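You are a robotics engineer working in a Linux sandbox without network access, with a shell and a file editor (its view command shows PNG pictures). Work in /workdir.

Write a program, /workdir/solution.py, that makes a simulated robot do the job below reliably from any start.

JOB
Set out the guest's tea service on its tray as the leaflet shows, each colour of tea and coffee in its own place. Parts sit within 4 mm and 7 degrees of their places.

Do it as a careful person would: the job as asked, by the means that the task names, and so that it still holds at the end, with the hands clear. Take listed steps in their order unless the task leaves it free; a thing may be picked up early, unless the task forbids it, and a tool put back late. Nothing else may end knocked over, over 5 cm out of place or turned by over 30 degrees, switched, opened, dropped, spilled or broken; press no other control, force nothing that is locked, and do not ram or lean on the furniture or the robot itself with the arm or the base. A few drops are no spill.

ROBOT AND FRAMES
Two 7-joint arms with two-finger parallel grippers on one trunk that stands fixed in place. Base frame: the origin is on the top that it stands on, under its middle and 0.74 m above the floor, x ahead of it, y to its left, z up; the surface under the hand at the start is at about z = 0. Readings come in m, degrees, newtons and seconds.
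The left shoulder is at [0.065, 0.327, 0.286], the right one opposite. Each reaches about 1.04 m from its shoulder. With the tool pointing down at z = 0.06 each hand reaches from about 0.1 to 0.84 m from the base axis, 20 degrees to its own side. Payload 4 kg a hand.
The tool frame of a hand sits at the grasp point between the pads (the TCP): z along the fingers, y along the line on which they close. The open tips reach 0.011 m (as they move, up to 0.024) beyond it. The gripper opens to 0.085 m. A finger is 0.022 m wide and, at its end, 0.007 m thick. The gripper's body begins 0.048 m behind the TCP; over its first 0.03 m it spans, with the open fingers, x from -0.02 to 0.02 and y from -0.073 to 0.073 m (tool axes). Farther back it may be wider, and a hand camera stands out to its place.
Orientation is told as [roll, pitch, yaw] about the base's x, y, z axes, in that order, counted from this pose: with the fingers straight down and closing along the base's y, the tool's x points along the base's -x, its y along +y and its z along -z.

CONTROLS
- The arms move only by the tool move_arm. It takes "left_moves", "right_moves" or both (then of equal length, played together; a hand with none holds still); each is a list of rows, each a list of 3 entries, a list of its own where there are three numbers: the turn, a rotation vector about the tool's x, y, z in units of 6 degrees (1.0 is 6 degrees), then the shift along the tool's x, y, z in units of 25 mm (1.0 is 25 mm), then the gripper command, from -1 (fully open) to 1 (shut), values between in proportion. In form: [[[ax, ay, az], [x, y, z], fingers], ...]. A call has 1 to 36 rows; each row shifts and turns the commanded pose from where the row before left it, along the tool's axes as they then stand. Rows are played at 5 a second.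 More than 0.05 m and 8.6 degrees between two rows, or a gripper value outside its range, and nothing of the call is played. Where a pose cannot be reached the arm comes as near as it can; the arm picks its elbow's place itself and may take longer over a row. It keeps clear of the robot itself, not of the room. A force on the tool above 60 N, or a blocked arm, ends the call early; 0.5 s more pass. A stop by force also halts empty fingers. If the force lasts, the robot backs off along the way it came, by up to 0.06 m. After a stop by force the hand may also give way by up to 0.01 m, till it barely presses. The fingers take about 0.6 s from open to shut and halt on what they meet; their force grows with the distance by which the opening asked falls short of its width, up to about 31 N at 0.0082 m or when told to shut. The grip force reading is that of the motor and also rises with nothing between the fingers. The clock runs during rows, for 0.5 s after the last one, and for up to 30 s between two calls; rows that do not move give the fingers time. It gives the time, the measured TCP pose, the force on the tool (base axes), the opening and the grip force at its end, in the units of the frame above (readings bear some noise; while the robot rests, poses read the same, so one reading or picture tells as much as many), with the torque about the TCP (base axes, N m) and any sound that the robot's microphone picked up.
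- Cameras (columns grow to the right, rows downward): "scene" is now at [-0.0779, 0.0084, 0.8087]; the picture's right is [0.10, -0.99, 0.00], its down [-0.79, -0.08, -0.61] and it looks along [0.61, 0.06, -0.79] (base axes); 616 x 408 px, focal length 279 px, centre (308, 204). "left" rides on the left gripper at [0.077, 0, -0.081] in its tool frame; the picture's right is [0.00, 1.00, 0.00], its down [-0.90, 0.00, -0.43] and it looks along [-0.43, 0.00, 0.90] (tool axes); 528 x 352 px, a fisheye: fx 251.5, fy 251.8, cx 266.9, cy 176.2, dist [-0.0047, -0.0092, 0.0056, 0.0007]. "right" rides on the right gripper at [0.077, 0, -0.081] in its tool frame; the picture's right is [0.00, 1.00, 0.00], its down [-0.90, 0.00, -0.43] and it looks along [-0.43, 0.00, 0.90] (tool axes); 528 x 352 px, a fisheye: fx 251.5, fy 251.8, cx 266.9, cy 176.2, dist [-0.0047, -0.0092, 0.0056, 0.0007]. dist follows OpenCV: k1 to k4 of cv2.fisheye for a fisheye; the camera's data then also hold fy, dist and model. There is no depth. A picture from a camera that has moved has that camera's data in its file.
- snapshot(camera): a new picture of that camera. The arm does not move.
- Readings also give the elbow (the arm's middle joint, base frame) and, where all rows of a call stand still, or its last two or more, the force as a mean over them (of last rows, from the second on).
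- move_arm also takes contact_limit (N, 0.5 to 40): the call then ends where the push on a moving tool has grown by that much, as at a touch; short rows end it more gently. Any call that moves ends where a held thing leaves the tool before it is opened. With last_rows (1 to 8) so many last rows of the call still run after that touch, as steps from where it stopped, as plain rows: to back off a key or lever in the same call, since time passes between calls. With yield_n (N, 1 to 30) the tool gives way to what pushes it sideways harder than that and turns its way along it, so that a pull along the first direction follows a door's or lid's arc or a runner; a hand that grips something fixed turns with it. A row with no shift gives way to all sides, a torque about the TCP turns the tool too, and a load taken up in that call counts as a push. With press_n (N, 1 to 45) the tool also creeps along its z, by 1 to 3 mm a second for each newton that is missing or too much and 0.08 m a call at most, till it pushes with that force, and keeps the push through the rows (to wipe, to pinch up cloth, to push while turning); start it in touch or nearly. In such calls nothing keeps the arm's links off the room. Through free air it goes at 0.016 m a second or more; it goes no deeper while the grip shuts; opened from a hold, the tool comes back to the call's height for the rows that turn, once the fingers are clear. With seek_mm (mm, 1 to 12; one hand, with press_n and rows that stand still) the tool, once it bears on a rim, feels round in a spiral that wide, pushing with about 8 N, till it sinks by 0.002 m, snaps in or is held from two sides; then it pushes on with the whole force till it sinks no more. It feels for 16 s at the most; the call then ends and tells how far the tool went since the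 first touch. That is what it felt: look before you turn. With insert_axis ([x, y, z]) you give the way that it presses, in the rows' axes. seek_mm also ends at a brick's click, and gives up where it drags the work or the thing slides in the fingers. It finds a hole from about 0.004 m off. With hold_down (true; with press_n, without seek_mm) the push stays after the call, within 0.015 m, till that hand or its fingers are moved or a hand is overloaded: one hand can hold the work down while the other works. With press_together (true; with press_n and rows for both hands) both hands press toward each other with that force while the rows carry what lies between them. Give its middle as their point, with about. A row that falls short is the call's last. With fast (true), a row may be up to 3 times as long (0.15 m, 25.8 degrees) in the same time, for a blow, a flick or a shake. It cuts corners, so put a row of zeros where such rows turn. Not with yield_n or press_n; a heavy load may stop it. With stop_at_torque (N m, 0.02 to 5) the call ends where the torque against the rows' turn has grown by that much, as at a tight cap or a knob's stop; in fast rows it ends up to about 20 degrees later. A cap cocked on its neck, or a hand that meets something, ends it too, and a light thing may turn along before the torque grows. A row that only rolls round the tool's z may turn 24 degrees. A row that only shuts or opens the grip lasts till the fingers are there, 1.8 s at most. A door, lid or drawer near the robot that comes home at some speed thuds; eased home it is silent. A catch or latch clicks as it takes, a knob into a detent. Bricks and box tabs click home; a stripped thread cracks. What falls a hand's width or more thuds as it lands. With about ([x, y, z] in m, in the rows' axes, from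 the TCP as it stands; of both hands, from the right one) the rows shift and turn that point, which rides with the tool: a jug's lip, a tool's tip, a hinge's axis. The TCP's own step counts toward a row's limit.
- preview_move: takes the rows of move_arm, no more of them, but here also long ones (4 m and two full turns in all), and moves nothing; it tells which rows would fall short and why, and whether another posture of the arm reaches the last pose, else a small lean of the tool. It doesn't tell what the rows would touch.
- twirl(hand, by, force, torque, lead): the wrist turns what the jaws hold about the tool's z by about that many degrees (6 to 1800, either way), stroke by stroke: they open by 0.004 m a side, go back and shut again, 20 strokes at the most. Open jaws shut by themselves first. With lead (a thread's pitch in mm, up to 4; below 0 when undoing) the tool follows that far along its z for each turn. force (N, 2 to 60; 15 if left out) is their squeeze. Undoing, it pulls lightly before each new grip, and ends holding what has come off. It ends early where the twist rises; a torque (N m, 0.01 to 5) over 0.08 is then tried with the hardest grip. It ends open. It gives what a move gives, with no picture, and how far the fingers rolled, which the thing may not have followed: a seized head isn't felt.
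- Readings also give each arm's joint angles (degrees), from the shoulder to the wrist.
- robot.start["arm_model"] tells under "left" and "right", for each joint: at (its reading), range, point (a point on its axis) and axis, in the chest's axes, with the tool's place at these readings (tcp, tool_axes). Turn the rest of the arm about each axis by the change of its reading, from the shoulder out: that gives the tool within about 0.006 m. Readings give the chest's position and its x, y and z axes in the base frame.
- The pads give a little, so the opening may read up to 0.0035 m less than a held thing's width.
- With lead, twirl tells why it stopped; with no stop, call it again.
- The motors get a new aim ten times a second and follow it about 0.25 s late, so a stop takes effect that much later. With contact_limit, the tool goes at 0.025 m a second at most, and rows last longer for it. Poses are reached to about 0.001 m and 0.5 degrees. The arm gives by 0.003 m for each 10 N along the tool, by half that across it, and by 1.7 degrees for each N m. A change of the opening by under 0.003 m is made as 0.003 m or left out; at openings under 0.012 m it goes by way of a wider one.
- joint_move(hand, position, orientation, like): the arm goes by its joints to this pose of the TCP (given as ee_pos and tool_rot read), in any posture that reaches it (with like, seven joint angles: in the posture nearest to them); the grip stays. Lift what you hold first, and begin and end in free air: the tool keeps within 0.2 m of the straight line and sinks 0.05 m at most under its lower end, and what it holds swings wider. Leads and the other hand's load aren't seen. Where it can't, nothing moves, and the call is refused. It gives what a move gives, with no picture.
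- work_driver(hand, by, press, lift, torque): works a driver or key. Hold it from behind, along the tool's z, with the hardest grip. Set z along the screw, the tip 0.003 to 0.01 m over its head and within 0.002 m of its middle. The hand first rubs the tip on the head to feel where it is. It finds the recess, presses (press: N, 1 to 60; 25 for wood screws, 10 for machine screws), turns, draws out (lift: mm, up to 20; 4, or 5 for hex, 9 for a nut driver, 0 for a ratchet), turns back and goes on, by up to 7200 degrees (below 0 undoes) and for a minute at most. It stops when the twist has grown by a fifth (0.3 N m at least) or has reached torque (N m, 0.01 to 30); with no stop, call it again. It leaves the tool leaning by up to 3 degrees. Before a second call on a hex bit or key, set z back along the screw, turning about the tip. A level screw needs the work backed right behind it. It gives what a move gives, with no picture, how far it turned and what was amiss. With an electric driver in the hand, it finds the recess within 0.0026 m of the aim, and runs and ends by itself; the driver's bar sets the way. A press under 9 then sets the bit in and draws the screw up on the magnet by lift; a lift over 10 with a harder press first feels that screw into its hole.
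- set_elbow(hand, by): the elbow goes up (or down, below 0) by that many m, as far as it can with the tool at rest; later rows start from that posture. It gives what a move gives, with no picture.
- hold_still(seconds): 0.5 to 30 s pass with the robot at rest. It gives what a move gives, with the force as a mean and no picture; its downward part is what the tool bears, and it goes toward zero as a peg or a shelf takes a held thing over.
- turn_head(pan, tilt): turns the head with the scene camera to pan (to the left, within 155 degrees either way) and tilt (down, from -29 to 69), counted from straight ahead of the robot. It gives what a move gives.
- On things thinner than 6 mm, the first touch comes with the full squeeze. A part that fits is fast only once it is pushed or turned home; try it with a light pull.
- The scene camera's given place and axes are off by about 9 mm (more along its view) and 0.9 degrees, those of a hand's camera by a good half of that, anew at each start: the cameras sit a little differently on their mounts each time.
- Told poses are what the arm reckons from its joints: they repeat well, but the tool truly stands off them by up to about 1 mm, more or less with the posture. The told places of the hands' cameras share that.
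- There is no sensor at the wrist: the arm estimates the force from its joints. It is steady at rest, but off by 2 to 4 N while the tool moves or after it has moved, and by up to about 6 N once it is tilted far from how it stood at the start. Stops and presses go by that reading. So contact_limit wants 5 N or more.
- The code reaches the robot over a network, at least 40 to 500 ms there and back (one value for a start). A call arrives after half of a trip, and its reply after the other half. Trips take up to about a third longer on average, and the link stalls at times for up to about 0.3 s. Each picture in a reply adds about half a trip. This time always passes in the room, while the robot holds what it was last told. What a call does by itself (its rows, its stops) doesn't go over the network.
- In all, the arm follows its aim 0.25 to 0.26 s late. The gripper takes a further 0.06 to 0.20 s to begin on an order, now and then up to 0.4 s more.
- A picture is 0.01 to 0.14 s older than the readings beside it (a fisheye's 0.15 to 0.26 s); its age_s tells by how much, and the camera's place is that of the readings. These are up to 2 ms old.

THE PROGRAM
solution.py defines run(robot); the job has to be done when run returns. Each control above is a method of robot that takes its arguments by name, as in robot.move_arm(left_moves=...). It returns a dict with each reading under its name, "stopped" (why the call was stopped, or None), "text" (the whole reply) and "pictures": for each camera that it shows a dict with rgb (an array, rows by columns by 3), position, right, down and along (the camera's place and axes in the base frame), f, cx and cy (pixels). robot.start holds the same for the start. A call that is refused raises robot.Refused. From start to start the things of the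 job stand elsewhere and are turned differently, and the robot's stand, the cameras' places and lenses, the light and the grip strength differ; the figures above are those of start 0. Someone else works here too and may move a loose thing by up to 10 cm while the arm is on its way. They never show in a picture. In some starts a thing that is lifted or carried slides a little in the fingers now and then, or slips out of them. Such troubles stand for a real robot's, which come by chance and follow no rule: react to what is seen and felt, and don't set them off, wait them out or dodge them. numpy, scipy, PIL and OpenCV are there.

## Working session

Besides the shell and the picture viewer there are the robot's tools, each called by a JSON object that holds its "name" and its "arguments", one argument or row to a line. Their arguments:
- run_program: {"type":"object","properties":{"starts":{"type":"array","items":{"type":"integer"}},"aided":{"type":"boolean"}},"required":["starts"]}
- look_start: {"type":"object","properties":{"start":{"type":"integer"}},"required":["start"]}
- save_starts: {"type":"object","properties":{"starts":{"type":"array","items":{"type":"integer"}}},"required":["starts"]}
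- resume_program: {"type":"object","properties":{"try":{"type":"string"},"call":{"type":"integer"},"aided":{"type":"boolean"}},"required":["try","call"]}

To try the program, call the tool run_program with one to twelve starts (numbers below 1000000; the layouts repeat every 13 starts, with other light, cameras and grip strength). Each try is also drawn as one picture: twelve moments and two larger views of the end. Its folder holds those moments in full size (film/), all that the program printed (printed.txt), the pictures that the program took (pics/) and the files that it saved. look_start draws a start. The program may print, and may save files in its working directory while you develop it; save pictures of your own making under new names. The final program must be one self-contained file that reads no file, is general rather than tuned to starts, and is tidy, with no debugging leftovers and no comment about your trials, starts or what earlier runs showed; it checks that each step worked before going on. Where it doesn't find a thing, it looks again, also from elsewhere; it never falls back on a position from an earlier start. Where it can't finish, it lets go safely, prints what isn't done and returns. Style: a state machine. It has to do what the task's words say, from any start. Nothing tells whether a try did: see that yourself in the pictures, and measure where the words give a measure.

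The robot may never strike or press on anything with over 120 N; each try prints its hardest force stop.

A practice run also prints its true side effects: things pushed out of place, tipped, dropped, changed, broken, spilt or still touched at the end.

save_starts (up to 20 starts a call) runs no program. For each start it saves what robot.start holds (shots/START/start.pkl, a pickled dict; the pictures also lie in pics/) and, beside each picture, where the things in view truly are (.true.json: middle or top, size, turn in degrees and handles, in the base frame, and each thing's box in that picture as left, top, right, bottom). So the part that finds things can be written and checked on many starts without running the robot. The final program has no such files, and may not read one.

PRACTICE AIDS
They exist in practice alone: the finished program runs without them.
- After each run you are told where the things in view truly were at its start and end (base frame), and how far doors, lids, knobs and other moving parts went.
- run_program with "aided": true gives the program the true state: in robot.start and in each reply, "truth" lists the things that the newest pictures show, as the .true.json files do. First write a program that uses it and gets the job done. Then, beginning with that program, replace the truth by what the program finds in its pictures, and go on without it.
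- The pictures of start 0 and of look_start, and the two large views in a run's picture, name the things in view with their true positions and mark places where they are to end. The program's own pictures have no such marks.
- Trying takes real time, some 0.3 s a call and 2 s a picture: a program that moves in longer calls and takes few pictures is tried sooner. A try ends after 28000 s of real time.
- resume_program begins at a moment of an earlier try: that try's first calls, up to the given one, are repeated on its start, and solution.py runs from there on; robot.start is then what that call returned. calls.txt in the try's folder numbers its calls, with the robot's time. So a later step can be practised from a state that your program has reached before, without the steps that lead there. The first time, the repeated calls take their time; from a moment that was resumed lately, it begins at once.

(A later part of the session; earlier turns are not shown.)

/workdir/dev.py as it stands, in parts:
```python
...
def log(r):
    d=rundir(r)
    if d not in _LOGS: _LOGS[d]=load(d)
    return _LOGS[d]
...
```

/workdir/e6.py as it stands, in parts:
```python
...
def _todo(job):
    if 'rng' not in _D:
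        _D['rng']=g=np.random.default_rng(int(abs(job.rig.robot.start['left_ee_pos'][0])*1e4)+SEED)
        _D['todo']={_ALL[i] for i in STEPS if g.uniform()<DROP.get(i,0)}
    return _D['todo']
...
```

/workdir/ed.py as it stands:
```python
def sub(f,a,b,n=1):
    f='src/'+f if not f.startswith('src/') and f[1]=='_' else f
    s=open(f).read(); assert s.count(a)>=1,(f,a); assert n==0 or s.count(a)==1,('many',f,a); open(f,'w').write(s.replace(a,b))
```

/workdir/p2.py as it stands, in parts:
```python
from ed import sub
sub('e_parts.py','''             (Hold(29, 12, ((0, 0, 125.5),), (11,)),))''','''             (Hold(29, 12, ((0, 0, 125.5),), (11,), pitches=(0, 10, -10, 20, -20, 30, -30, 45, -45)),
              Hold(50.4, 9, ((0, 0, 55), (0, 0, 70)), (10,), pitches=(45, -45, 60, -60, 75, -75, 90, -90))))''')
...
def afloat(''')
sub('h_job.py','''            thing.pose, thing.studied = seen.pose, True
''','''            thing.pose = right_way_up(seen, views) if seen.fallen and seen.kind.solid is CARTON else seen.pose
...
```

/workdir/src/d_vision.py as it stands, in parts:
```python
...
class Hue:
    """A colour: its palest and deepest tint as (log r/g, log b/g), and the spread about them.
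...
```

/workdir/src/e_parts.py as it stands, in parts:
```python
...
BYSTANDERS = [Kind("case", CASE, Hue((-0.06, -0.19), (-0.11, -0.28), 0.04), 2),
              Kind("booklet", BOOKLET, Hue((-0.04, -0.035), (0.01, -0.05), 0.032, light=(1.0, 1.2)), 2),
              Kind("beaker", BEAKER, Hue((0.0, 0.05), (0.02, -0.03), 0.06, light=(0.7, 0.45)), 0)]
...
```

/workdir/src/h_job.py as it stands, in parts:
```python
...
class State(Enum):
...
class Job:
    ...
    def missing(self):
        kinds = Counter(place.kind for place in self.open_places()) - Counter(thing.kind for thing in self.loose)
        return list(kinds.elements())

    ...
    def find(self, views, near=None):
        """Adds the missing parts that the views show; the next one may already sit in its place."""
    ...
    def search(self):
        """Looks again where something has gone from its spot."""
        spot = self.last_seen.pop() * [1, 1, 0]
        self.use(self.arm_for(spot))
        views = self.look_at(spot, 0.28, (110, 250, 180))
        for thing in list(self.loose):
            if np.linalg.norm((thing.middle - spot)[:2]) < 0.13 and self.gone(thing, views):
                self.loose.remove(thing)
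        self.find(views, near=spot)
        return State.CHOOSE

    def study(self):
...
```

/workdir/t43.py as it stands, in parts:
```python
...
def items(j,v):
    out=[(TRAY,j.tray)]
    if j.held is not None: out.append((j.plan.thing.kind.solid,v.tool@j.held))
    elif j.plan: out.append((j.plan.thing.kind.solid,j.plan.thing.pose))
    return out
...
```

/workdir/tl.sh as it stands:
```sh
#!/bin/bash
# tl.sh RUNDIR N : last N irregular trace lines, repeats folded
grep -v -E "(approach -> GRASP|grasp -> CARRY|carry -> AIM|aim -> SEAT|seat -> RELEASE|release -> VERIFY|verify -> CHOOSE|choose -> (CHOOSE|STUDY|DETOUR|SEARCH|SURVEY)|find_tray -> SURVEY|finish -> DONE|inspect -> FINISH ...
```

```bash
cd /workdir && python3 - <<'E'
from ed import sub
sub('e_parts.py','Hue((-0.04, -0.035), (0.01, -0.05), 0.032, light=(1.0, 1.2))','Hue((-0.025, -0.02), (0.035, -0.07), 0.035, light=(1.2, 1.45))')
from dev import *
r='028_start60'; L=log(r)
for e in L[636:690]:
    s=e.get('st') or {}
    T=[(t['centre'],t.get('tilt')) for t in s.get('truth') or [] if 'cup' in t['name'] and t['centre'][1]<.33]
    if T or 'sound' in str(e.get('text','')).lower() or 'thud' in str(s): print(e['n'],e['call'],s.get('left_ee_pos'),T,[v for k,v in s.items() if 'sound' in k])
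E
./tl.sh 028_start60 12 | head -1 | cut -c1-900;  ./tl.sh 028_start61 25 | head -1 | cut -c1-1500
```

```text
636 snapshot [0.702, 0.1681, 0.0613] [([0.694, 0.069, 0.037], 0), ([0.705, 0.177, 0.037], 0)] []
637 move_arm [0.7022, 0.1681, 0.0615] [([0.694, 0.069, 0.037], 0), ([0.704, 0.177, 0.037], 0)] []
638 move_arm [0.7026, 0.1679, 0.0731] [([0.694, 0.069, 0.037], 0), ([0.705, 0.177, 0.049], 0)] []
639 move_arm [0.6984, 0.1748, 0.098] [([0.694, 0.069, 0.037], 0), ([0.701, 0.183, 0.074], 0)] []
640 move_arm [0.6661, 0.2253, 0.0971] [([0.694, 0.069, 0.037], 0)] []
641 move_arm [0.6663, 0.2251, 0.0971] [([0.694, 0.069, 0.037], 0)] []
642 move_arm [0.6664, 0.2251, 0.168] [([0.694, 0.069, 0.037], 0)] []
643 move_arm [0.6657, 0.2246, 0.2003] [([0.694, 0.069, 0.037], 0)] []
644 move_arm [0.6659, 0.2244, 0.2008] [([0.694, 0.069, 0.037], 0)] []
645 joint_move [0.6662, 0.2234, 0.2] [([0.694, 0.069, 0.037], 0)] []
646 snapshot [0.6662, 0.2234, 0.2] [([0.694, 0.069, 0.037], 0)] []
647 joint_move [0.6669, 0.2266, 0.2002] [([0.694, 0.069, 0.037], 0)] []
648 snapshot [0.6669, 0.2266, 0.2002] [([0.694, 0.069, 0.037], 0)] []
649 joint_move [0.6684, 0.2244, 0.1999] [([0.694, 0.069, 0.037], 0)] []
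650 snapshot [0.6684, 0.2244, 0.1999] [([0.694, 0.069, 0.037], 0)] []
651 joint_move [0.6965, 0.0786, 0.2] [([0.694, 0.069, 0.037], 0)] []
652 snapshot [0.6965, 0.0786, 0.2] [([0.694, 0.069, 0.037], 0)] []
653 joint_move [0.6931, 0.0793, 0.2008] [([0.694, 0.069, 0.037], 0)] []
654 snapshot [0.6931, 0.0793, 0.2008] [([0.694, 0.069, 0.037], 0)] []
655 joint_move [0.6838, 0.0734, 0.2002] [([0.694, 0.069, 0.037], 0)] []
656 snapshot [0.6838, 0.0734, 0.2002] [([0.694, 0.069, 0.037], 0)] []
657 joint_move [0.6857, 0.0629, 0.1998] [([0.694, 0.069, 0.037], 0)] []
658 snapshot [0.6857, 0.0629, 0.1998] [([0.694, 0.069, 0.037], 0)] []
659 joint_move [0.6882, 0.0601, 0.1998] [([0.694, 0.069, 0.037], 0)] []
660 snapshot [0.6882, 0.0601, 0.1998] [([0.694, 0.069, 0.037], 0)] []
661 joint_move [0.7039, 0.0919, 0.2003] [([0.694, 0.069, 0.037], 0)] []
662 move_arm [0.7264, 0.0843, 0.1058] [([0.694, 0.069, 0.037], 0)] []
663 snapshot [0.7264, 0.0843, 0.1058] [([0.694, 0.069, 0.037], 0)] []
664 move_arm [0.6562, 0.0722, 0.1058] [([0.694, 0.069, 0.037], 0)] []
665 snapshot [0.6562, 0.0722, 0.1058] [([0.694, 0.069, 0.037], 0)] []
666 move_arm [0.6965, 0.0771, 0.1053] [([0.694, 0.069, 0.037], 0)] []
667 move_arm [0.6967, 0.0773, 0.1009] [([0.694, 0.069, 0.037], 0)] []
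668 move_arm [0.6971, 0.0771, 0.0613] [([0.694, 0.069, 0.037], 0)] []
669 snapshot [0.6971, 0.0771, 0.0613] [([0.694, 0.069, 0.037], 0)] []
670 move_arm [0.6972, 0.077, 0.0616] [([0.694, 0.069, 0.037], 0)] []
671 move_arm [0.6967, 0.0774, 0.0728] [([0.694, 0.069, 0.049], 0)] []
558-558 choose -> APPROACH welcome card left cost 0.2 at [0.596 0.202 0.052] tilt 0 lean 0,0;579-579 choose -> APPROACH saucer left cost 1.2 at [0.452 0.087 0.019] tilt 0 lean 0,0;602-602 choose -> APPROACH saucer left cost 1.2 at [0.578 0.086 0.019] tilt 0 lean 0,0;626-626 choose -> APPROACH cup left cost 0.1 at [0.705 0.177 0.037] tilt 0 lean 0,0;637-640 carry -> TROUBLE let go at [0.666 0.225 0.045];642-650 search -> CHOOSE ['cup'];650-660 S;660-660 choose -> APPROACH cup left cost 0.7 at [0.693 0.069 0.037] tilt 0 lean 0,0;680-715 survey -> CHOOSE ['cup'];715-715 survey -> FINISH ['cup'];715-715 finish -> CHOOSE;715-715 choose -> INSPECT;
375-375 choose -> APPROACH water bottle left cost 0.0 at [0.435 0.255 0.075] tilt 0 lean 0,0;395-395 choose -> APPROACH water bottle left cost 0.0 at [0.492 0.254 0.075] tilt 0 lean 0,0;416-416 choose -> APPROACH welcome card left cost 0.2 at [0.59 0.232 0.052] tilt 0 lean 0,0;437-437 choose -> APPROACH saucer left cost 1.2 at [0.448 0.115 0.019] tilt 0 lean 0,0;460-460 choose -> APPROACH saucer left cost 1.2 at [0.574 0.115 0.019] tilt 0 lean 0,0;484-484 choose -> APPROACH cup left cost 0.1 at [0.722 0.332 0.028] tilt 0 lean 0,0;495-498 carry -> TROUBLE let go at [0.596 0.357 0.044];500-508 search -> CHOOSE ['cup'];508-518 S;518-518 choose -> APPROACH cup left cost 0.1 at [0.69 0.083 0.037] tilt 0 lean 0,0;538-574 survey -> CHOOSE [];574-584 S;584-584 D;605-616 S;616-616 D;628-629 aim -> CARRY;640-651 S;651-651 choose -> APPROACH cup left cost 0.4 at [0.631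 0.114 0.037] tilt 0 lean 0,0;661-664 carry -> TROUBLE let go at [0.617 0.244 0.092];666-673 search -> CHOOSE [];673-683 S;683-683 D;703-714 S;714-714 choose -> APPROACH cup left cost 0.2 at [0.627 0.113 0.037] tilt 0 lean 0,0;735-735 choose -> INSPECT;
```

```bash
cd /workdir && python3 - <<'E'
from ed import sub
sub('h_job.py','''        self.find(views, near=spot)
        return State.CHOOSE
''','''        self.find(views, near=spot)
        return State.SURVEY if self.missing() and not self.last_seen and self.tries["survey"] < 3 else State.CHOOSE
''')
E
cp -r src src_v6; ./dev.sh && python3 -m py_compile solution.py; du -sh runs; df -h . | tail -1
```

```text
built
8.4G	runs
/dev/vda        252G  9.8G   72G  13% /
```

{"name": "run_program", "arguments": {
  "starts": [64,65,66,67,69,70,71,72,73,74,75,76]
}}

```text
start 64: the program ran to its end; ended at 1221 s after 560 calls; force stops 0; side effects: none; picture: runs/029_start64/film.png
truly, at the start (base frame, m): tea tray middle [0.53, 0.365, 0.017], turned 90.0 degrees; saucer middle [0.448, 0.015, 0.019], turned 90.0 degrees; coffee cup middle [0.698, 0.019, 0.037], turned 86.0 degrees; small water bottle middle [0.404, 0.146, 0.075], turned 29.0 degrees; saucer middle [0.574, 0.015, 0.019], turned 90.0 degrees; coffee cup middle [0.728, 0.338, 0.028], turned 113.0 degrees; small water bottle middle [0.485, 0.139, 0.075], turned 25.0 degrees; welcome card middle [0.59, 0.132, 0.052], turned 90.0 degrees; lower divider middle [0.42, 0.623, 0.025], turned 90.0 degrees; upper divider middle [0.48, 0.623, 0.029], turned 90.0 degrees; breakfast tea carton middle [0.548, 0.663, 0.034], turned 90.0 degrees; mint tea carton middle [0.485, 0.724, 0.034], turned 135.0 degrees; camomile tea carton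 middle [0.549, 0.57, 0.034], turned -93.0 degrees; berry tea carton middle [0.548, 0.735, 0.034], turned 90.0 degrees; coffee capsule middle [0.721, 0.658, 0.02], turned 83.0 degrees; coffee capsule middle [0.625, 0.685, 0.023], turned -159.0 degrees
truly, at the end (base frame, m): tea tray middle [0.53, 0.365, 0.017], turned 90.0 degrees; saucer middle [0.597, 0.257, 0.017], turned 120.0 degrees; coffee cup middle [0.596, 0.376, 0.044], turned 90.0 degrees; small water bottle middle [0.456, 0.238, 0.073], turned 44.0 degrees; saucer middle [0.596, 0.367, 0.017], turned 120.0 degrees; coffee cup middle [0.597, 0.265, 0.044], turned 90.0 degrees; small water bottle middle [0.456, 0.303, 0.073], turned 40.0 degrees; welcome card middle [0.45, 0.375, 0.05], turned 90.0 degrees; lower divider middle [0.459, 0.473, 0.024], turned 90.0 degrees; upper divider middle [0.459, 0.473, 0.028], turned 0.0 degrees; breakfast tea carton middle [0.434, 0.449, 0.033], turned 90.0 degrees; mint tea carton middle [0.435, 0.498, 0.033], turned 90.0 degrees; camomile tea carton middle [0.484, 0.449, 0.033], turned -90.0 degrees; berry tea carton middle [0.483, 0.498, 0.033], turned 90.0 degrees; coffee capsule middle [0.63, 0.504, 0.021], turned 85.0 degrees; coffee capsule middle [0.631, 0.45, 0.021], turned -173.0 degrees
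real s 1790 cpu 145 calls 560 clock 1220.9

start 65: the program ran to its end; ended at 956 s after 468 calls; force stops 0; side effects: none; picture: runs/029_start65/film.png
truly, at the start (base frame, m): tea tray middle [0.53, 0.065, 0.017], turned 90.0 degrees; saucer middle [0.449, -0.299, 0.019], turned 93.0 degrees; coffee cup middle [0.694, -0.305, 0.037], turned -148.0 degrees; small water bottle middle [0.419, -0.179, 0.075], turned 93.0 degrees; saucer middle [0.575, -0.292, 0.019], turned 93.0 degrees; coffee cup middle [0.671, -0.188, 0.037], turned 93.0 degrees; small water bottle middle [0.518, -0.172, 0.075], turned 151.0 degrees; welcome card middle [0.584, -0.174, 0.052], turned 93.0 degrees; lower divider middle [0.42, 0.323, 0.025], turned 90.0 degrees; upper divider middle [0.48, 0.323, 0.029], turned 90.0 degrees; breakfast tea carton middle [0.548, 0.363, 0.034], turned 90.0 degrees; mint tea carton middle [0.464, 0.461, 0.034], turned -153.0 degrees; camomile tea carton middle [0.548, 0.291, 0.034], turned 90.0 degrees; berry tea carton middle [0.548, 0.435, 0.034], turned 90.0 degrees; coffee capsule middle [0.699, 0.491, 0.014], turned -117.0 degrees; coffee capsule middle [0.613, 0.363, 0.023], turned 90.0 degrees
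truly, at the end (base frame, m): tea tray middle [0.53, 0.065, 0.017], turned 90.0 degrees; saucer middle [0.597, 0.068, 0.017], turned 123.0 degrees; coffee cup middle [0.596, 0.077, 0.044], turned 90.0 degrees; small water bottle middle [0.454, 0.002, 0.073], turned 109.0 degrees; saucer middle [0.596, -0.042, 0.017], turned 123.0 degrees; coffee cup middle [0.597, -0.034, 0.044], turned 90.0 degrees; small water bottle middle [0.455, -0.063, 0.073], turned 151.0 degrees; welcome card middle [0.448, 0.076, 0.05], turned 90.0 degrees; lower divider middle [0.459, 0.173, 0.024], turned 90.0 degrees; upper divider middle [0.459, 0.173, 0.028], turned 0.0 degrees; breakfast tea carton middle [0.435, 0.148, 0.033], turned 90.0 degrees; mint tea carton middle [0.435, 0.197, 0.033], turned -180.0 degrees; camomile tea carton middle [0.484, 0.149, 0.033], turned 90.0 degrees; berry tea carton middle [0.484, 0.197, 0.033], turned 90.0 degrees; coffee capsule middle [0.63, 0.152, 0.021], turned -147.0 degrees; coffee capsule middle [0.631, 0.204, 0.021], turned 75.0 degrees
real s 1449 cpu 137 calls 468 clock 955.8

start 66: the program ran to its end; ended at 1961 s after 822 calls; force stops 0; side effects: none; picture: runs/029_start66/film.png
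truly, at the start (base frame, m): tea tray middle [0.53, 0.365, 0.017], turned 90.0 degrees; saucer middle [0.448, 0.015, 0.019], turned 90.0 degrees; coffee cup middle [0.679, -0.079, 0.026], turned -30.0 degrees; small water bottle middle [0.245, 0.102, 0.066], turned -69.0 degrees; saucer middle [0.574, 0.015, 0.019], turned 90.0 degrees; coffee cup middle [0.723, 0.21, 0.028], turned 77.0 degrees; small water bottle middle [0.51, 0.137, 0.075], turned 90.0 degrees; welcome card middle [0.59, 0.132, 0.052], turned 90.0 degrees; lower divider middle [0.42, 0.623, 0.025], turned 90.0 degrees; upper divider middle [0.48, 0.623, 0.029], turned 90.0 degrees; breakfast tea carton middle [0.548, 0.663, 0.034], turned 90.0 degrees; mint tea carton middle [0.485, 0.711, 0.034], turned 117.0 degrees; camomile tea carton middle [0.551, 0.598, 0.034], turned 120.0 degrees; berry tea carton middle [0.467, 0.769, 0.034], turned -88.0 degrees; coffee capsule middle [0.712, 0.53, 0.014], turned -158.0 degrees; coffee capsule middle [0.613, 0.663, 0.023], turned 90.0 degrees
truly, at the end (base frame, m): tea tray middle [0.53, 0.365, 0.017], turned 90.0 degrees; saucer middle [0.596, 0.258, 0.017], turned 120.0 degrees; coffee cup middle [0.596, 0.375, 0.044], turned 90.0 degrees; small water bottle middle [0.455, 0.304, 0.073], turned -24.0 degrees; saucer middle [0.597, 0.368, 0.017], turned 130.0 degrees; coffee cup middle [0.596, 0.266, 0.044], turned 90.0 degrees; small water bottle middle [0.456, 0.238, 0.073], turned 105.0 degrees; welcome card middle [0.452, 0.375, 0.05], turned 90.0 degrees; lower divider middle [0.459, 0.473, 0.024], turned 90.0 degrees; upper divider middle [0.459, 0.473, 0.028], turned 0.0 degrees; breakfast tea carton middle [0.435, 0.45, 0.033],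 turned 90.0 degrees; mint tea carton middle [0.435, 0.498, 0.033], turned 90.0 degrees; camomile tea carton middle [0.484, 0.45, 0.033], turned 90.0 degrees; berry tea carton middle [0.483, 0.498, 0.033], turned -90.0 degrees; coffee capsule middle [0.631, 0.504, 0.021], turned -164.0 degrees; coffee capsule middle [0.631, 0.452, 0.021], turned 75.0 degrees
seat: the lower divider does not go in
carry: the left hand fell short: stopped in row 14 (left hand): the held thing left the tool; the commanded pose is now the measured one
real s 2634 cpu 213 calls 822 clock 1960.8

start 67: the program ran to its end; ended at 1122 s after 549 calls; force stops 0; side effects: tea camomile broken; picture: runs/029_start67/film.png
truly, at the start (base frame, m): tea tray middle [0.53, 0.315, 0.017], turned 90.0 degrees; saucer middle [0.448, -0.035, 0.019], turned 90.0 degrees; coffee cup middle [0.676, -0.047, 0.037], turned 90.0 degrees; small water bottle middle [0.252, 0.015, 0.066], turned -56.0 degrees; saucer middle [0.574, -0.035, 0.019], turned 90.0 degrees; coffee cup middle [0.706, 0.16, 0.028], turned -83.0 degrees; small water bottle middle [0.496, 0.086, 0.075], turned -4.0 degrees; welcome card middle [0.59, 0.082, 0.052], turned 90.0 degrees; lower divider middle [0.42, 0.573, 0.025], turned 90.0 degrees; upper divider middle [0.48, 0.573, 0.029], turned 90.0 degrees; breakfast tea carton middle [0.519, 0.592, 0.034], turned 18.0 degrees; mint tea carton middle [0.477, 0.668, 0.034], turned -174.0 degrees; camomile tea carton middle [0.547, 0.523, 0.034], turned 100.0 degrees; berry tea carton middle [0.548, 0.685, 0.034], turned 90.0 degrees; coffee capsule middle [0.712, 0.736, 0.019], turned -109.0 degrees; coffee capsule middle [0.613, 0.613, 0.023],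 turned 90.0 degrees
truly, at the end (base frame, m): tea tray middle [0.53, 0.315, 0.017], turned 90.0 degrees; saucer middle [0.596, 0.208, 0.017], turned 120.0 degrees; coffee cup middle [0.597, 0.217, 0.044], turned 90.0 degrees; small water bottle middle [0.456, 0.253, 0.073], turned -12.0 degrees; saucer middle [0.596, 0.318, 0.017], turned 120.0 degrees; coffee cup middle [0.596, 0.325, 0.044], turned 91.0 degrees; small water bottle middle [0.456, 0.186, 0.073], turned 11.0 degrees; welcome card middle [0.452, 0.326, 0.05], turned 90.0 degrees; lower divider middle [0.459, 0.424, 0.024], turned 90.0 degrees; upper divider middle [0.46, 0.423, 0.028], turned 0.0 degrees; breakfast tea carton middle [0.434, 0.399, 0.033], turned 0.0 degrees; mint tea carton middle [0.435, 0.448, 0.033], turned 180.0 degrees; camomile tea carton middle [0.484, 0.399, 0.033], turned 90.0 degrees; berry tea carton middle [0.483, 0.448, 0.033], turned 90.0 degrees; coffee capsule middle [0.631, 0.454, 0.021], turned -125.0 degrees; coffee capsule middle [0.631, 0.401, 0.021], turned 75.0 degrees
carry: the left hand fell short: stopped in row 9 (left hand): the held thing left the tool; the commanded pose is now the measured one
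real s 1670 cpu 157 calls 549 clock 1121.5

start 69: the program ran to its end; ended at 1225 s after 591 calls; force stops 0; side effects: none; picture: runs/029_start69/film.png
truly, at the start (base frame, m): tea tray middle [0.53, 0.315, 0.017], turned 90.0 degrees; saucer middle [0.448, -0.035, 0.019], turned 90.0 degrees; coffee cup middle [0.711, -0.049, 0.037], turned -40.0 degrees; small water bottle middle [0.245, 0.027, 0.066], turned 96.0 degrees; saucer middle [0.574, -0.035, 0.019], turned 90.0 degrees; coffee cup middle [0.676, 0.063, 0.037], turned 90.0 degrees; small water bottle middle [0.51, 0.087, 0.075], turned 90.0 degrees; welcome card middle [0.59, 0.082, 0.052], turned 90.0 degrees; lower divider middle [0.42, 0.573, 0.025], turned 90.0 degrees; upper divider middle [0.48, 0.573, 0.029], turned 90.0 degrees; breakfast tea carton middle [0.548, 0.613, 0.034], turned 90.0 degrees; mint tea carton middle [0.477, 0.667, 0.034], turned -66.0 degrees; camomile tea carton middle [0.548, 0.541, 0.034], turned 90.0 degrees; berry tea carton middle [0.548, 0.685, 0.034], turned 90.0 degrees; coffee capsule middle [0.632, 0.736, 0.019], turned -176.0 degrees; coffee capsule middle [0.613, 0.613, 0.023], turned 90.0 degrees
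truly, at the end (base frame, m): tea tray middle [0.53, 0.315, 0.017], turned 90.0 degrees; saucer middle [0.596, 0.207, 0.017], turned 120.0 degrees; coffee cup middle [0.597, 0.326, 0.044], turned 91.0 degrees; small water bottle middle [0.455, 0.253, 0.073], turned 141.0 degrees; saucer middle [0.597, 0.316, 0.017], turned 124.0 degrees; coffee cup middle [0.596, 0.216, 0.044], turned 90.0 degrees; small water bottle middle [0.455, 0.187, 0.073], turned 105.0 degrees; welcome card middle [0.452, 0.326, 0.05], turned 90.0 degrees; upper divider middle [0.46, 0.423, 0.028], turned 0.0 degrees; breakfast tea carton middle [0.435, 0.4, 0.033], turned 90.0 degrees; mint tea carton middle [0.436, 0.448, 0.033], turned -90.0 degrees; camomile tea carton middle [0.484, 0.399, 0.033], turned 90.0 degrees; berry tea carton middle [0.484, 0.447, 0.033], turned 90.0 degrees; coffee capsule middle [0.631, 0.454, 0.021], turned 141.0 degrees; coffee capsule middle [0.631, 0.402, 0.021], turned 75.0 degrees; coffee capsule middle [0.583, 0.453, 0.021], turned -84.0 degrees
carry: the left hand fell short: stopped in row 15 (left hand): the held thing left the tool; the commanded pose is now the measured one
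real s 1771 cpu 146 calls 591 clock 1224.5

start 70: the program ran to its end; ended at 1199 s after 518 calls; force stops 0; side effects: none; picture: runs/029_start70/film.png
truly, at the start (base frame, m): tea tray middle [0.53, 0.315, 0.017], turned 90.0 degrees; saucer middle [0.448, -0.035, 0.019], turned 90.0 degrees; coffee cup middle [0.733, -0.041, 0.028], turned -81.0 degrees; small water bottle middle [0.425, 0.087, 0.075], turned 90.0 degrees; saucer middle [0.574, -0.035, 0.019], turned 90.0 degrees; coffee cup middle [0.676, 0.063, 0.037], turned 90.0 degrees; small water bottle middle [0.515, 0.098, 0.075], turned 137.0 degrees; welcome card middle [0.59, 0.082, 0.052], turned 90.0 degrees; lower divider middle [0.42, 0.573, 0.025], turned 90.0 degrees; upper divider middle [0.48, 0.573, 0.029], turned 90.0 degrees; breakfast tea carton middle [0.548, 0.613, 0.034], turned 90.0 degrees; mint tea carton middle [0.458, 0.708, 0.034], turned -141.0 degrees; camomile tea carton middle [0.548, 0.541, 0.034], turned 90.0 degrees; berry tea carton middle [0.524, 0.702, 0.034], turned 59.0 degrees; coffee capsule middle [0.711, 0.405, 0.014], turned 115.0 degrees; coffee capsule middle [0.613, 0.613, 0.023], turned 90.0 degrees
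truly, at the end (base frame, m): tea tray middle [0.53, 0.315, 0.017], turned 90.0 degrees; saucer middle [0.596, 0.208, 0.017], turned 120.0 degrees; coffee cup middle [0.596, 0.326, 0.044], turned 92.0 degrees; small water bottle middle [0.456, 0.186, 0.073], turned 105.0 degrees; saucer middle [0.597, 0.317, 0.017], turned 120.0 degrees; coffee cup middle [0.596, 0.217, 0.044], turned 90.0 degrees; small water bottle middle [0.456, 0.253, 0.073], turned 151.0 degrees; welcome card middle [0.45, 0.325, 0.05], turned 90.0 degrees; lower divider middle [0.459, 0.423, 0.024], turned 90.0 degrees; upper divider middle [0.46, 0.423, 0.028], turned 0.0 degrees; breakfast tea carton middle [0.436, 0.399, 0.033], turned 90.0 degrees; mint tea carton middle [0.435, 0.447, 0.033], turned -180.0 degrees; camomile tea carton middle [0.484, 0.399, 0.033], turned 90.0 degrees; berry tea carton middle [0.484, 0.448, 0.033], turned 90.0 degrees; coffee capsule middle [0.631, 0.401, 0.021], turned 115.0 degrees; coffee capsule middle [0.631, 0.454, 0.021], turned 75.0 degrees
real s 1705 cpu 134 calls 518 clock 1198.8

start 71: the program ran to its end; ended at 1107 s after 497 calls; force stops 0; side effects: none; picture: runs/029_start71/film.png
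truly, at the start (base frame, m): tea tray middle [0.53, 0.465, 0.017], turned 90.0 degrees; saucer middle [0.448, 0.115, 0.019], turned 90.0 degrees; coffee cup middle [0.728, 0.103, 0.028], turned 133.0 degrees; small water bottle middle [0.425, 0.237, 0.075], turned 90.0 degrees; saucer middle [0.574, 0.115, 0.019], turned 90.0 degrees; coffee cup middle [0.719, 0.355, 0.028], turned -72.0 degrees; small water bottle middle [0.541, 0.238, 0.075], turned -151.0 degrees; welcome card middle [0.59, 0.232, 0.052], turned 90.0 degrees; lower divider middle [0.42, 0.723, 0.025], turned 90.0 degrees; upper divider middle [0.48, 0.723, 0.029], turned 90.0 degrees; breakfast tea carton middle [0.539, 0.756, 0.034], turned -82.0 degrees; mint tea carton middle [0.456, 0.846, 0.034], turned -44.0 degrees; camomile tea carton middle [0.518, 0.688, 0.034], turned 99.0 degrees; berry tea carton middle [0.53, 0.855, 0.034], turned 7.0 degrees; coffee capsule middle [0.715, 0.547, 0.014], turned 56.0 degrees; coffee capsule middle [0.613, 0.763, 0.023], turned 90.0 degrees
truly, at the end (base frame, m): tea tray middle [0.53, 0.465, 0.017], turned 90.0 degrees; saucer middle [0.596, 0.356, 0.017], turned 117.0 degrees; coffee cup middle [0.597, 0.476, 0.044], turned 90.0 degrees; small water bottle middle [0.456, 0.336, 0.073], turned 105.0 degrees; saucer middle [0.597, 0.467, 0.017], turned 120.0 degrees; coffee cup middle [0.596, 0.366, 0.044], turned 89.0 degrees; small water bottle middle [0.455, 0.404, 0.073], turned -136.0 degrees; welcome card middle [0.45, 0.476, 0.05], turned 90.0 degrees; lower divider middle [0.459, 0.573, 0.024], turned 90.0 degrees; upper divider middle [0.46, 0.573, 0.028], turned 0.0 degrees; breakfast tea carton middle [0.435, 0.549, 0.033], turned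 -90.0 degrees; mint tea carton middle [0.435, 0.598, 0.033], turned -90.0 degrees; camomile tea carton middle [0.484, 0.548, 0.033], turned 90.0 degrees; berry tea carton middle [0.484, 0.597, 0.033], turned 1.0 degrees; coffee capsule middle [0.631, 0.551, 0.021], turned 56.0 degrees; coffee capsule middle [0.63, 0.605, 0.021], turned 75.0 degrees
real s 1615 cpu 145 calls 497 clock 1106.5

start 72: the program ran to its end; ended at 1035 s after 510 calls; force stops 0; side effects: none; picture: runs/029_start72/film.png
truly, at the start (base frame, m): tea tray middle [0.53, 0.465, 0.017], turned 90.0 degrees; saucer middle [0.448, 0.115, 0.019], turned 90.0 degrees; coffee cup middle [0.701, 0.058, 0.037], turned -69.0 degrees; small water bottle middle [0.234, 0.122, 0.066], turned -14.0 degrees; saucer middle [0.574, 0.115, 0.019], turned 90.0 degrees; coffee cup middle [0.665, 0.235, 0.037], turned -79.0 degrees; small water bottle middle [0.523, 0.243, 0.075], turned 0.0 degrees; welcome card middle [0.59, 0.232, 0.052], turned 90.0 degrees; lower divider middle [0.42, 0.732, 0.025], turned 90.0 degrees; upper divider middle [0.48, 0.731, 0.029], turned 90.0 degrees; breakfast tea carton middle [0.542, 0.785, 0.034], turned -176.0 degrees; mint tea carton middle [0.446, 0.867, 0.034], turned -125.0 degrees; camomile tea carton middle [0.548, 0.699, 0.034], turned 90.0 degrees; berry tea carton middle [0.518, 0.847, 0.034], turned -48.0 degrees; coffee capsule middle [0.715, 0.377, 0.014], turned 11.0 degrees; coffee capsule middle [0.613, 0.771, 0.023], turned 90.0 degrees
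truly, at the end (base frame, m): tea tray middle [0.53, 0.465, 0.017], turned 90.0 degrees; saucer middle [0.596, 0.357, 0.017], turned 120.0 degrees; coffee cup middle [0.596, 0.477, 0.044], turned 90.0 degrees; small water bottle middle [0.456, 0.403, 0.073], turned 46.0 degrees; saucer middle [0.597, 0.468, 0.017], turned 121.0 degrees; coffee cup middle [0.596, 0.367, 0.044], turned 90.0 degrees; small water bottle middle [0.456, 0.337, 0.073], turned 15.0 degrees; welcome card middle [0.45, 0.475, 0.05], turned 90.0 degrees; lower divider middle [0.459, 0.573, 0.024], turned 90.0 degrees; upper divider middle [0.459, 0.573, 0.028], turned 0.0 degrees; breakfast tea carton middle [0.435, 0.55, 0.033], turned -180.0 degrees; mint tea carton middle [0.436, 0.598, 0.033], turned -180.0 degrees; camomile tea carton middle [0.484, 0.549, 0.033], turned 90.0 degrees; berry tea carton middle [0.483, 0.598, 0.033], turned -90.0 degrees; coffee capsule middle [0.632, 0.551, 0.021], turned 26.0 degrees; coffee capsule middle [0.63, 0.604, 0.021], turned 75.0 degrees
real s 1583 cpu 148 calls 510 clock 1035.2

start 73: the program ran to its end; ended at 1181 s after 527 calls; force stops 0; side effects: none; picture: runs/029_start73/film.png
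truly, at the start (base frame, m): tea tray middle [0.524, 0.452, 0.017], turned 90.0 degrees; saucer middle [0.453, 0.087, 0.019], turned 89.0 degrees; coffee cup middle [0.694, 0.069, 0.037], turned -113.0 degrees; small water bottle middle [0.409, 0.187, 0.075], turned 88.0 degrees; saucer middle [0.579, 0.085, 0.019], turned 89.0 degrees; coffee cup middle [0.705, 0.177, 0.037], turned 77.0 degrees; small water bottle middle [0.517, 0.208, 0.075], turned 89.0 degrees; welcome card middle [0.596, 0.202, 0.052], turned 89.0 degrees; lower divider middle [0.423, 0.708, 0.025], turned 90.0 degrees; upper divider middle [0.483, 0.708, 0.029], turned 90.0 degrees; breakfast tea carton middle [0.551, 0.748, 0.034], turned 90.0 degrees; mint tea carton middle [0.468, 0.82, 0.034], turned 90.0 degrees; camomile tea carton middle [0.527, 0.686, 0.034], turned 174.0 degrees; berry tea carton middle [0.558, 0.854, 0.034], turned -140.0 degrees; coffee capsule middle [0.726, 0.709, 0.019], turned -142.0 degrees; coffee capsule middle [0.616, 0.748, 0.023], turned 90.0 degrees
truly, at the end (base frame, m): tea tray middle [0.524, 0.452, 0.017], turned 90.0 degrees; saucer middle [0.59, 0.344, 0.017], turned 118.0 degrees; coffee cup middle [0.694, 0.069, 0.037], turned -113.0 degrees; small water bottle middle [0.45, 0.389, 0.073], turned 118.0 degrees; saucer middle [0.578, 0.241, 0.023], turned 104.0 degrees; coffee cup middle [0.705, 0.177, 0.037], turned 77.0 degrees; small water bottle middle [0.45, 0.323, 0.073], turned 104.0 degrees; welcome card middle [0.444, 0.461, 0.05], turned 91.0 degrees; lower divider middle [0.452, 0.56, 0.024], turned 90.0 degrees; upper divider middle [0.453, 0.559, 0.028], turned 0.0 degrees; breakfast tea carton middle [0.428, 0.534, 0.033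], turned 90.0 degrees; mint tea carton middle [0.428, 0.584, 0.033], turned 90.0 degrees; camomile tea carton middle [0.477, 0.535, 0.033], turned -179.0 degrees; berry tea carton middle [0.475, 0.583, 0.033], turned -179.0 degrees; coffee capsule middle [0.623, 0.593, 0.021], turned -130.0 degrees; coffee capsule middle [0.625, 0.539, 0.021], turned 76.0 degrees
carry: the left hand fell short: stopped in row 5 (left hand): the held thing left the tool; the commanded pose is now the measured one
carry: the left hand fell short: stopped in row 18 (left hand): the held thing left the tool; the commanded pose is now the measured one
No way was found to move the saucer.
Not done: the saucer is not in its place.
Not done: the cup is not in its place.
Not done: the cup is not in its place.
real s 1642 cpu 148 calls 527 clock 1181.1

start 74: the program ran to its end; ended at 1159 s after 556 calls; force stops 0; side effects: none; picture: runs/029_start74/film.png
truly, at the start (base frame, m): tea tray middle [0.53, 0.465, 0.017], turned 90.0 degrees; saucer middle [0.448, 0.115, 0.019], turned 90.0 degrees; coffee cup middle [0.721, 0.333, 0.028], turned 84.0 degrees; small water bottle middle [0.425, 0.237, 0.075], turned 90.0 degrees; saucer middle [0.574, 0.115, 0.019], turned 90.0 degrees; coffee cup middle [0.69, 0.083, 0.037], turned 77.0 degrees; small water bottle middle [0.492, 0.254, 0.075], turned 96.0 degrees; welcome card middle [0.59, 0.232, 0.052], turned 90.0 degrees; lower divider middle [0.42, 0.73, 0.025], turned 90.0 degrees; upper divider middle [0.48, 0.73, 0.029], turned 90.0 degrees; breakfast tea carton middle [0.548, 0.769, 0.034], turned 90.0 degrees; mint tea carton middle [0.466, 0.842, 0.034], turned 90.0 degrees; camomile tea carton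 middle [0.548, 0.697, 0.034], turned 90.0 degrees; berry tea carton middle [0.549, 0.841, 0.034], turned 90.0 degrees; coffee capsule middle [0.721, 0.788, 0.02], turned -140.0 degrees; coffee capsule middle [0.613, 0.769, 0.023], turned 90.0 degrees
truly, at the end (base frame, m): tea tray middle [0.53, 0.465, 0.017], turned 90.0 degrees; saucer middle [0.596, 0.356, 0.017], turned 117.0 degrees; coffee cup middle [0.596, 0.366, 0.044], turned 90.0 degrees; small water bottle middle [0.456, 0.337, 0.073], turned 105.0 degrees; saucer middle [0.596, 0.467, 0.017], turned 125.0 degrees; coffee cup middle [0.597, 0.477, 0.044], turned 91.0 degrees; small water bottle middle [0.456, 0.403, 0.073], turned 115.0 degrees; welcome card middle [0.448, 0.476, 0.05], turned 90.0 degrees; lower divider middle [0.46, 0.573, 0.024], turned 90.0 degrees; upper divider middle [0.46, 0.573, 0.028], turned 0.0 degrees; breakfast tea carton middle [0.435, 0.55, 0.033], turned 90.0 degrees; mint tea carton middle [0.436, 0.598, 0.033], turned 90.0 degrees; camomile tea carton middle [0.484, 0.549, 0.033], turned 90.0 degrees; berry tea carton middle [0.484, 0.598, 0.033], turned 90.0 degrees; coffee capsule middle [0.631, 0.603, 0.021], turned -128.0 degrees; coffee capsule middle [0.632, 0.551, 0.021], turned 74.0 degrees
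carry: the left hand fell short: stopped in row 1 (left hand): the held thing left the tool; the commanded pose is now the measured one
real s 1688 cpu 147 calls 556 clock 1159.0

start 75: the program ran to its end; ended at 1745 s after 804 calls; force stops 0; side effects: none; picture: runs/029_start75/film.png
truly, at the start (base frame, m): tea tray middle [0.53, 0.465, 0.017], turned 90.0 degrees; saucer middle [0.448, 0.115, 0.019], turned 90.0 degrees; coffee cup middle [0.725, 0.016, 0.022], turned -148.0 degrees; small water bottle middle [0.307, 0.194, 0.066], turned 48.0 degrees; saucer middle [0.574, 0.115, 0.019], turned 90.0 degrees; coffee cup middle [0.699, 0.225, 0.037], turned -143.0 degrees; small water bottle middle [0.51, 0.237, 0.075], turned 90.0 degrees; welcome card middle [0.59, 0.232, 0.052], turned 90.0 degrees; lower divider middle [0.42, 0.723, 0.025], turned 90.0 degrees; upper divider middle [0.48, 0.723, 0.029], turned 90.0 degrees; breakfast tea carton middle [0.533, 0.749, 0.034], turned 95.0 degrees; mint tea carton middle [0.467, 0.866, 0.034], turned -53.0 degrees; camomile tea carton middle [0.548, 0.691, 0.034], turned 90.0 degrees; berry tea carton middle [0.548, 0.835, 0.034], turned 90.0 degrees; coffee capsule middle [0.677, 0.702, 0.023], turned 160.0 degrees; coffee capsule middle [0.613, 0.763, 0.023], turned 90.0 degrees
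truly, at the end (base frame, m): tea tray middle [0.53, 0.465, 0.017], turned 90.0 degrees; saucer middle [0.596, 0.357, 0.017], turned 120.0 degrees; coffee cup middle [0.596, 0.476, 0.044], turned 91.0 degrees; small water bottle middle [0.456, 0.336, 0.073], turned 79.0 degrees; saucer middle [0.597, 0.468, 0.017], turned 120.0 degrees; coffee cup middle [0.596, 0.366, 0.044], turned 90.0 degrees; small water bottle middle [0.455, 0.402, 0.073], turned 105.0 degrees; welcome card middle [0.45, 0.476, 0.05], turned 90.0 degrees; lower divider middle [0.459, 0.573, 0.024], turned 90.0 degrees; upper divider middle [0.46, 0.573, 0.028], turned 0.0 degrees; breakfast tea carton middle [0.435, 0.55, 0.033], turned 90.0 degrees; mint tea carton middle [0.435, 0.598, 0.033], turned -90.0 degrees; camomile tea carton middle [0.484, 0.549, 0.033], turned 90.0 degrees; berry tea carton middle [0.484, 0.597, 0.033], turned 90.0 degrees; coffee capsule middle [0.63, 0.604, 0.021], turned 145.0 degrees; coffee capsule middle [0.631, 0.551, 0.021], turned 75.0 degrees
seat: the teal capsule does not go in
seat: the teal capsule does not go in
real s 2371 cpu 223 calls 804 clock 1745.0

start 76: the program ran to its end; ended at 1027 s after 459 calls; force stops 0; side effects: none; picture: runs/029_start76/film.png
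truly, at the start (base frame, m): tea tray middle [0.53, -0.035, 0.017], turned 90.0 degrees; saucer middle [0.45, -0.402, 0.019], turned 93.0 degrees; coffee cup middle [0.726, -0.374, 0.028], turned -165.0 degrees; small water bottle middle [0.42, -0.282, 0.075], turned 93.0 degrees; saucer middle [0.576, -0.395, 0.019], turned 93.0 degrees; coffee cup middle [0.722, -0.09, 0.028], turned 89.0 degrees; small water bottle middle [0.644, -0.297, 0.075], turned 177.0 degrees; welcome card middle [0.585, -0.278, 0.052], turned 93.0 degrees; lower divider middle [0.42, 0.223, 0.025], turned 90.0 degrees; upper divider middle [0.48, 0.223, 0.029], turned 90.0 degrees; breakfast tea carton middle [0.564, 0.245, 0.034], turned -88.0 degrees; mint tea carton middle [0.465, 0.335, 0.034], turned 90.0 degrees; camomile tea carton middle [0.548, 0.191, 0.034], turned 90.0 degrees; berry tea carton middle [0.548, 0.335, 0.034], turned 90.0 degrees; coffee capsule middle [0.734, 0.302, 0.014], turned -19.0 degrees; coffee capsule middle [0.616, 0.241, 0.023], turned 177.0 degrees
truly, at the end (base frame, m): tea tray middle [0.53, -0.035, 0.017], turned 90.0 degrees; saucer middle [0.596, -0.142, 0.017], turned 123.0 degrees; coffee cup middle [0.597, -0.024, 0.044], turned 88.0 degrees; small water bottle middle [0.455, -0.163, 0.073], turned 108.0 degrees; saucer middle [0.596, -0.033, 0.017], turned 123.0 degrees; coffee cup middle [0.596, -0.132, 0.044], turned 90.0 degrees; small water bottle middle [0.456, -0.096, 0.073], turned -153.0 degrees; welcome card middle [0.45, -0.025, 0.05], turned 90.0 degrees; lower divider middle [0.459, 0.073, 0.024], turned 90.0 degrees; upper divider middle [0.46, 0.074, 0.028], turned 0.0 degrees; breakfast tea carton middle [0.435,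 0.048, 0.033], turned -90.0 degrees; mint tea carton middle [0.436, 0.096, 0.033], turned 90.0 degrees; camomile tea carton middle [0.484, 0.049, 0.033], turned 90.0 degrees; berry tea carton middle [0.484, 0.097, 0.033], turned 89.0 degrees; coffee capsule middle [0.631, 0.104, 0.021], turned -34.0 degrees; coffee capsule middle [0.631, 0.051, 0.021], turned 162.0 degrees
real s 1537 cpu 135 calls 459 clock 1027.2
```

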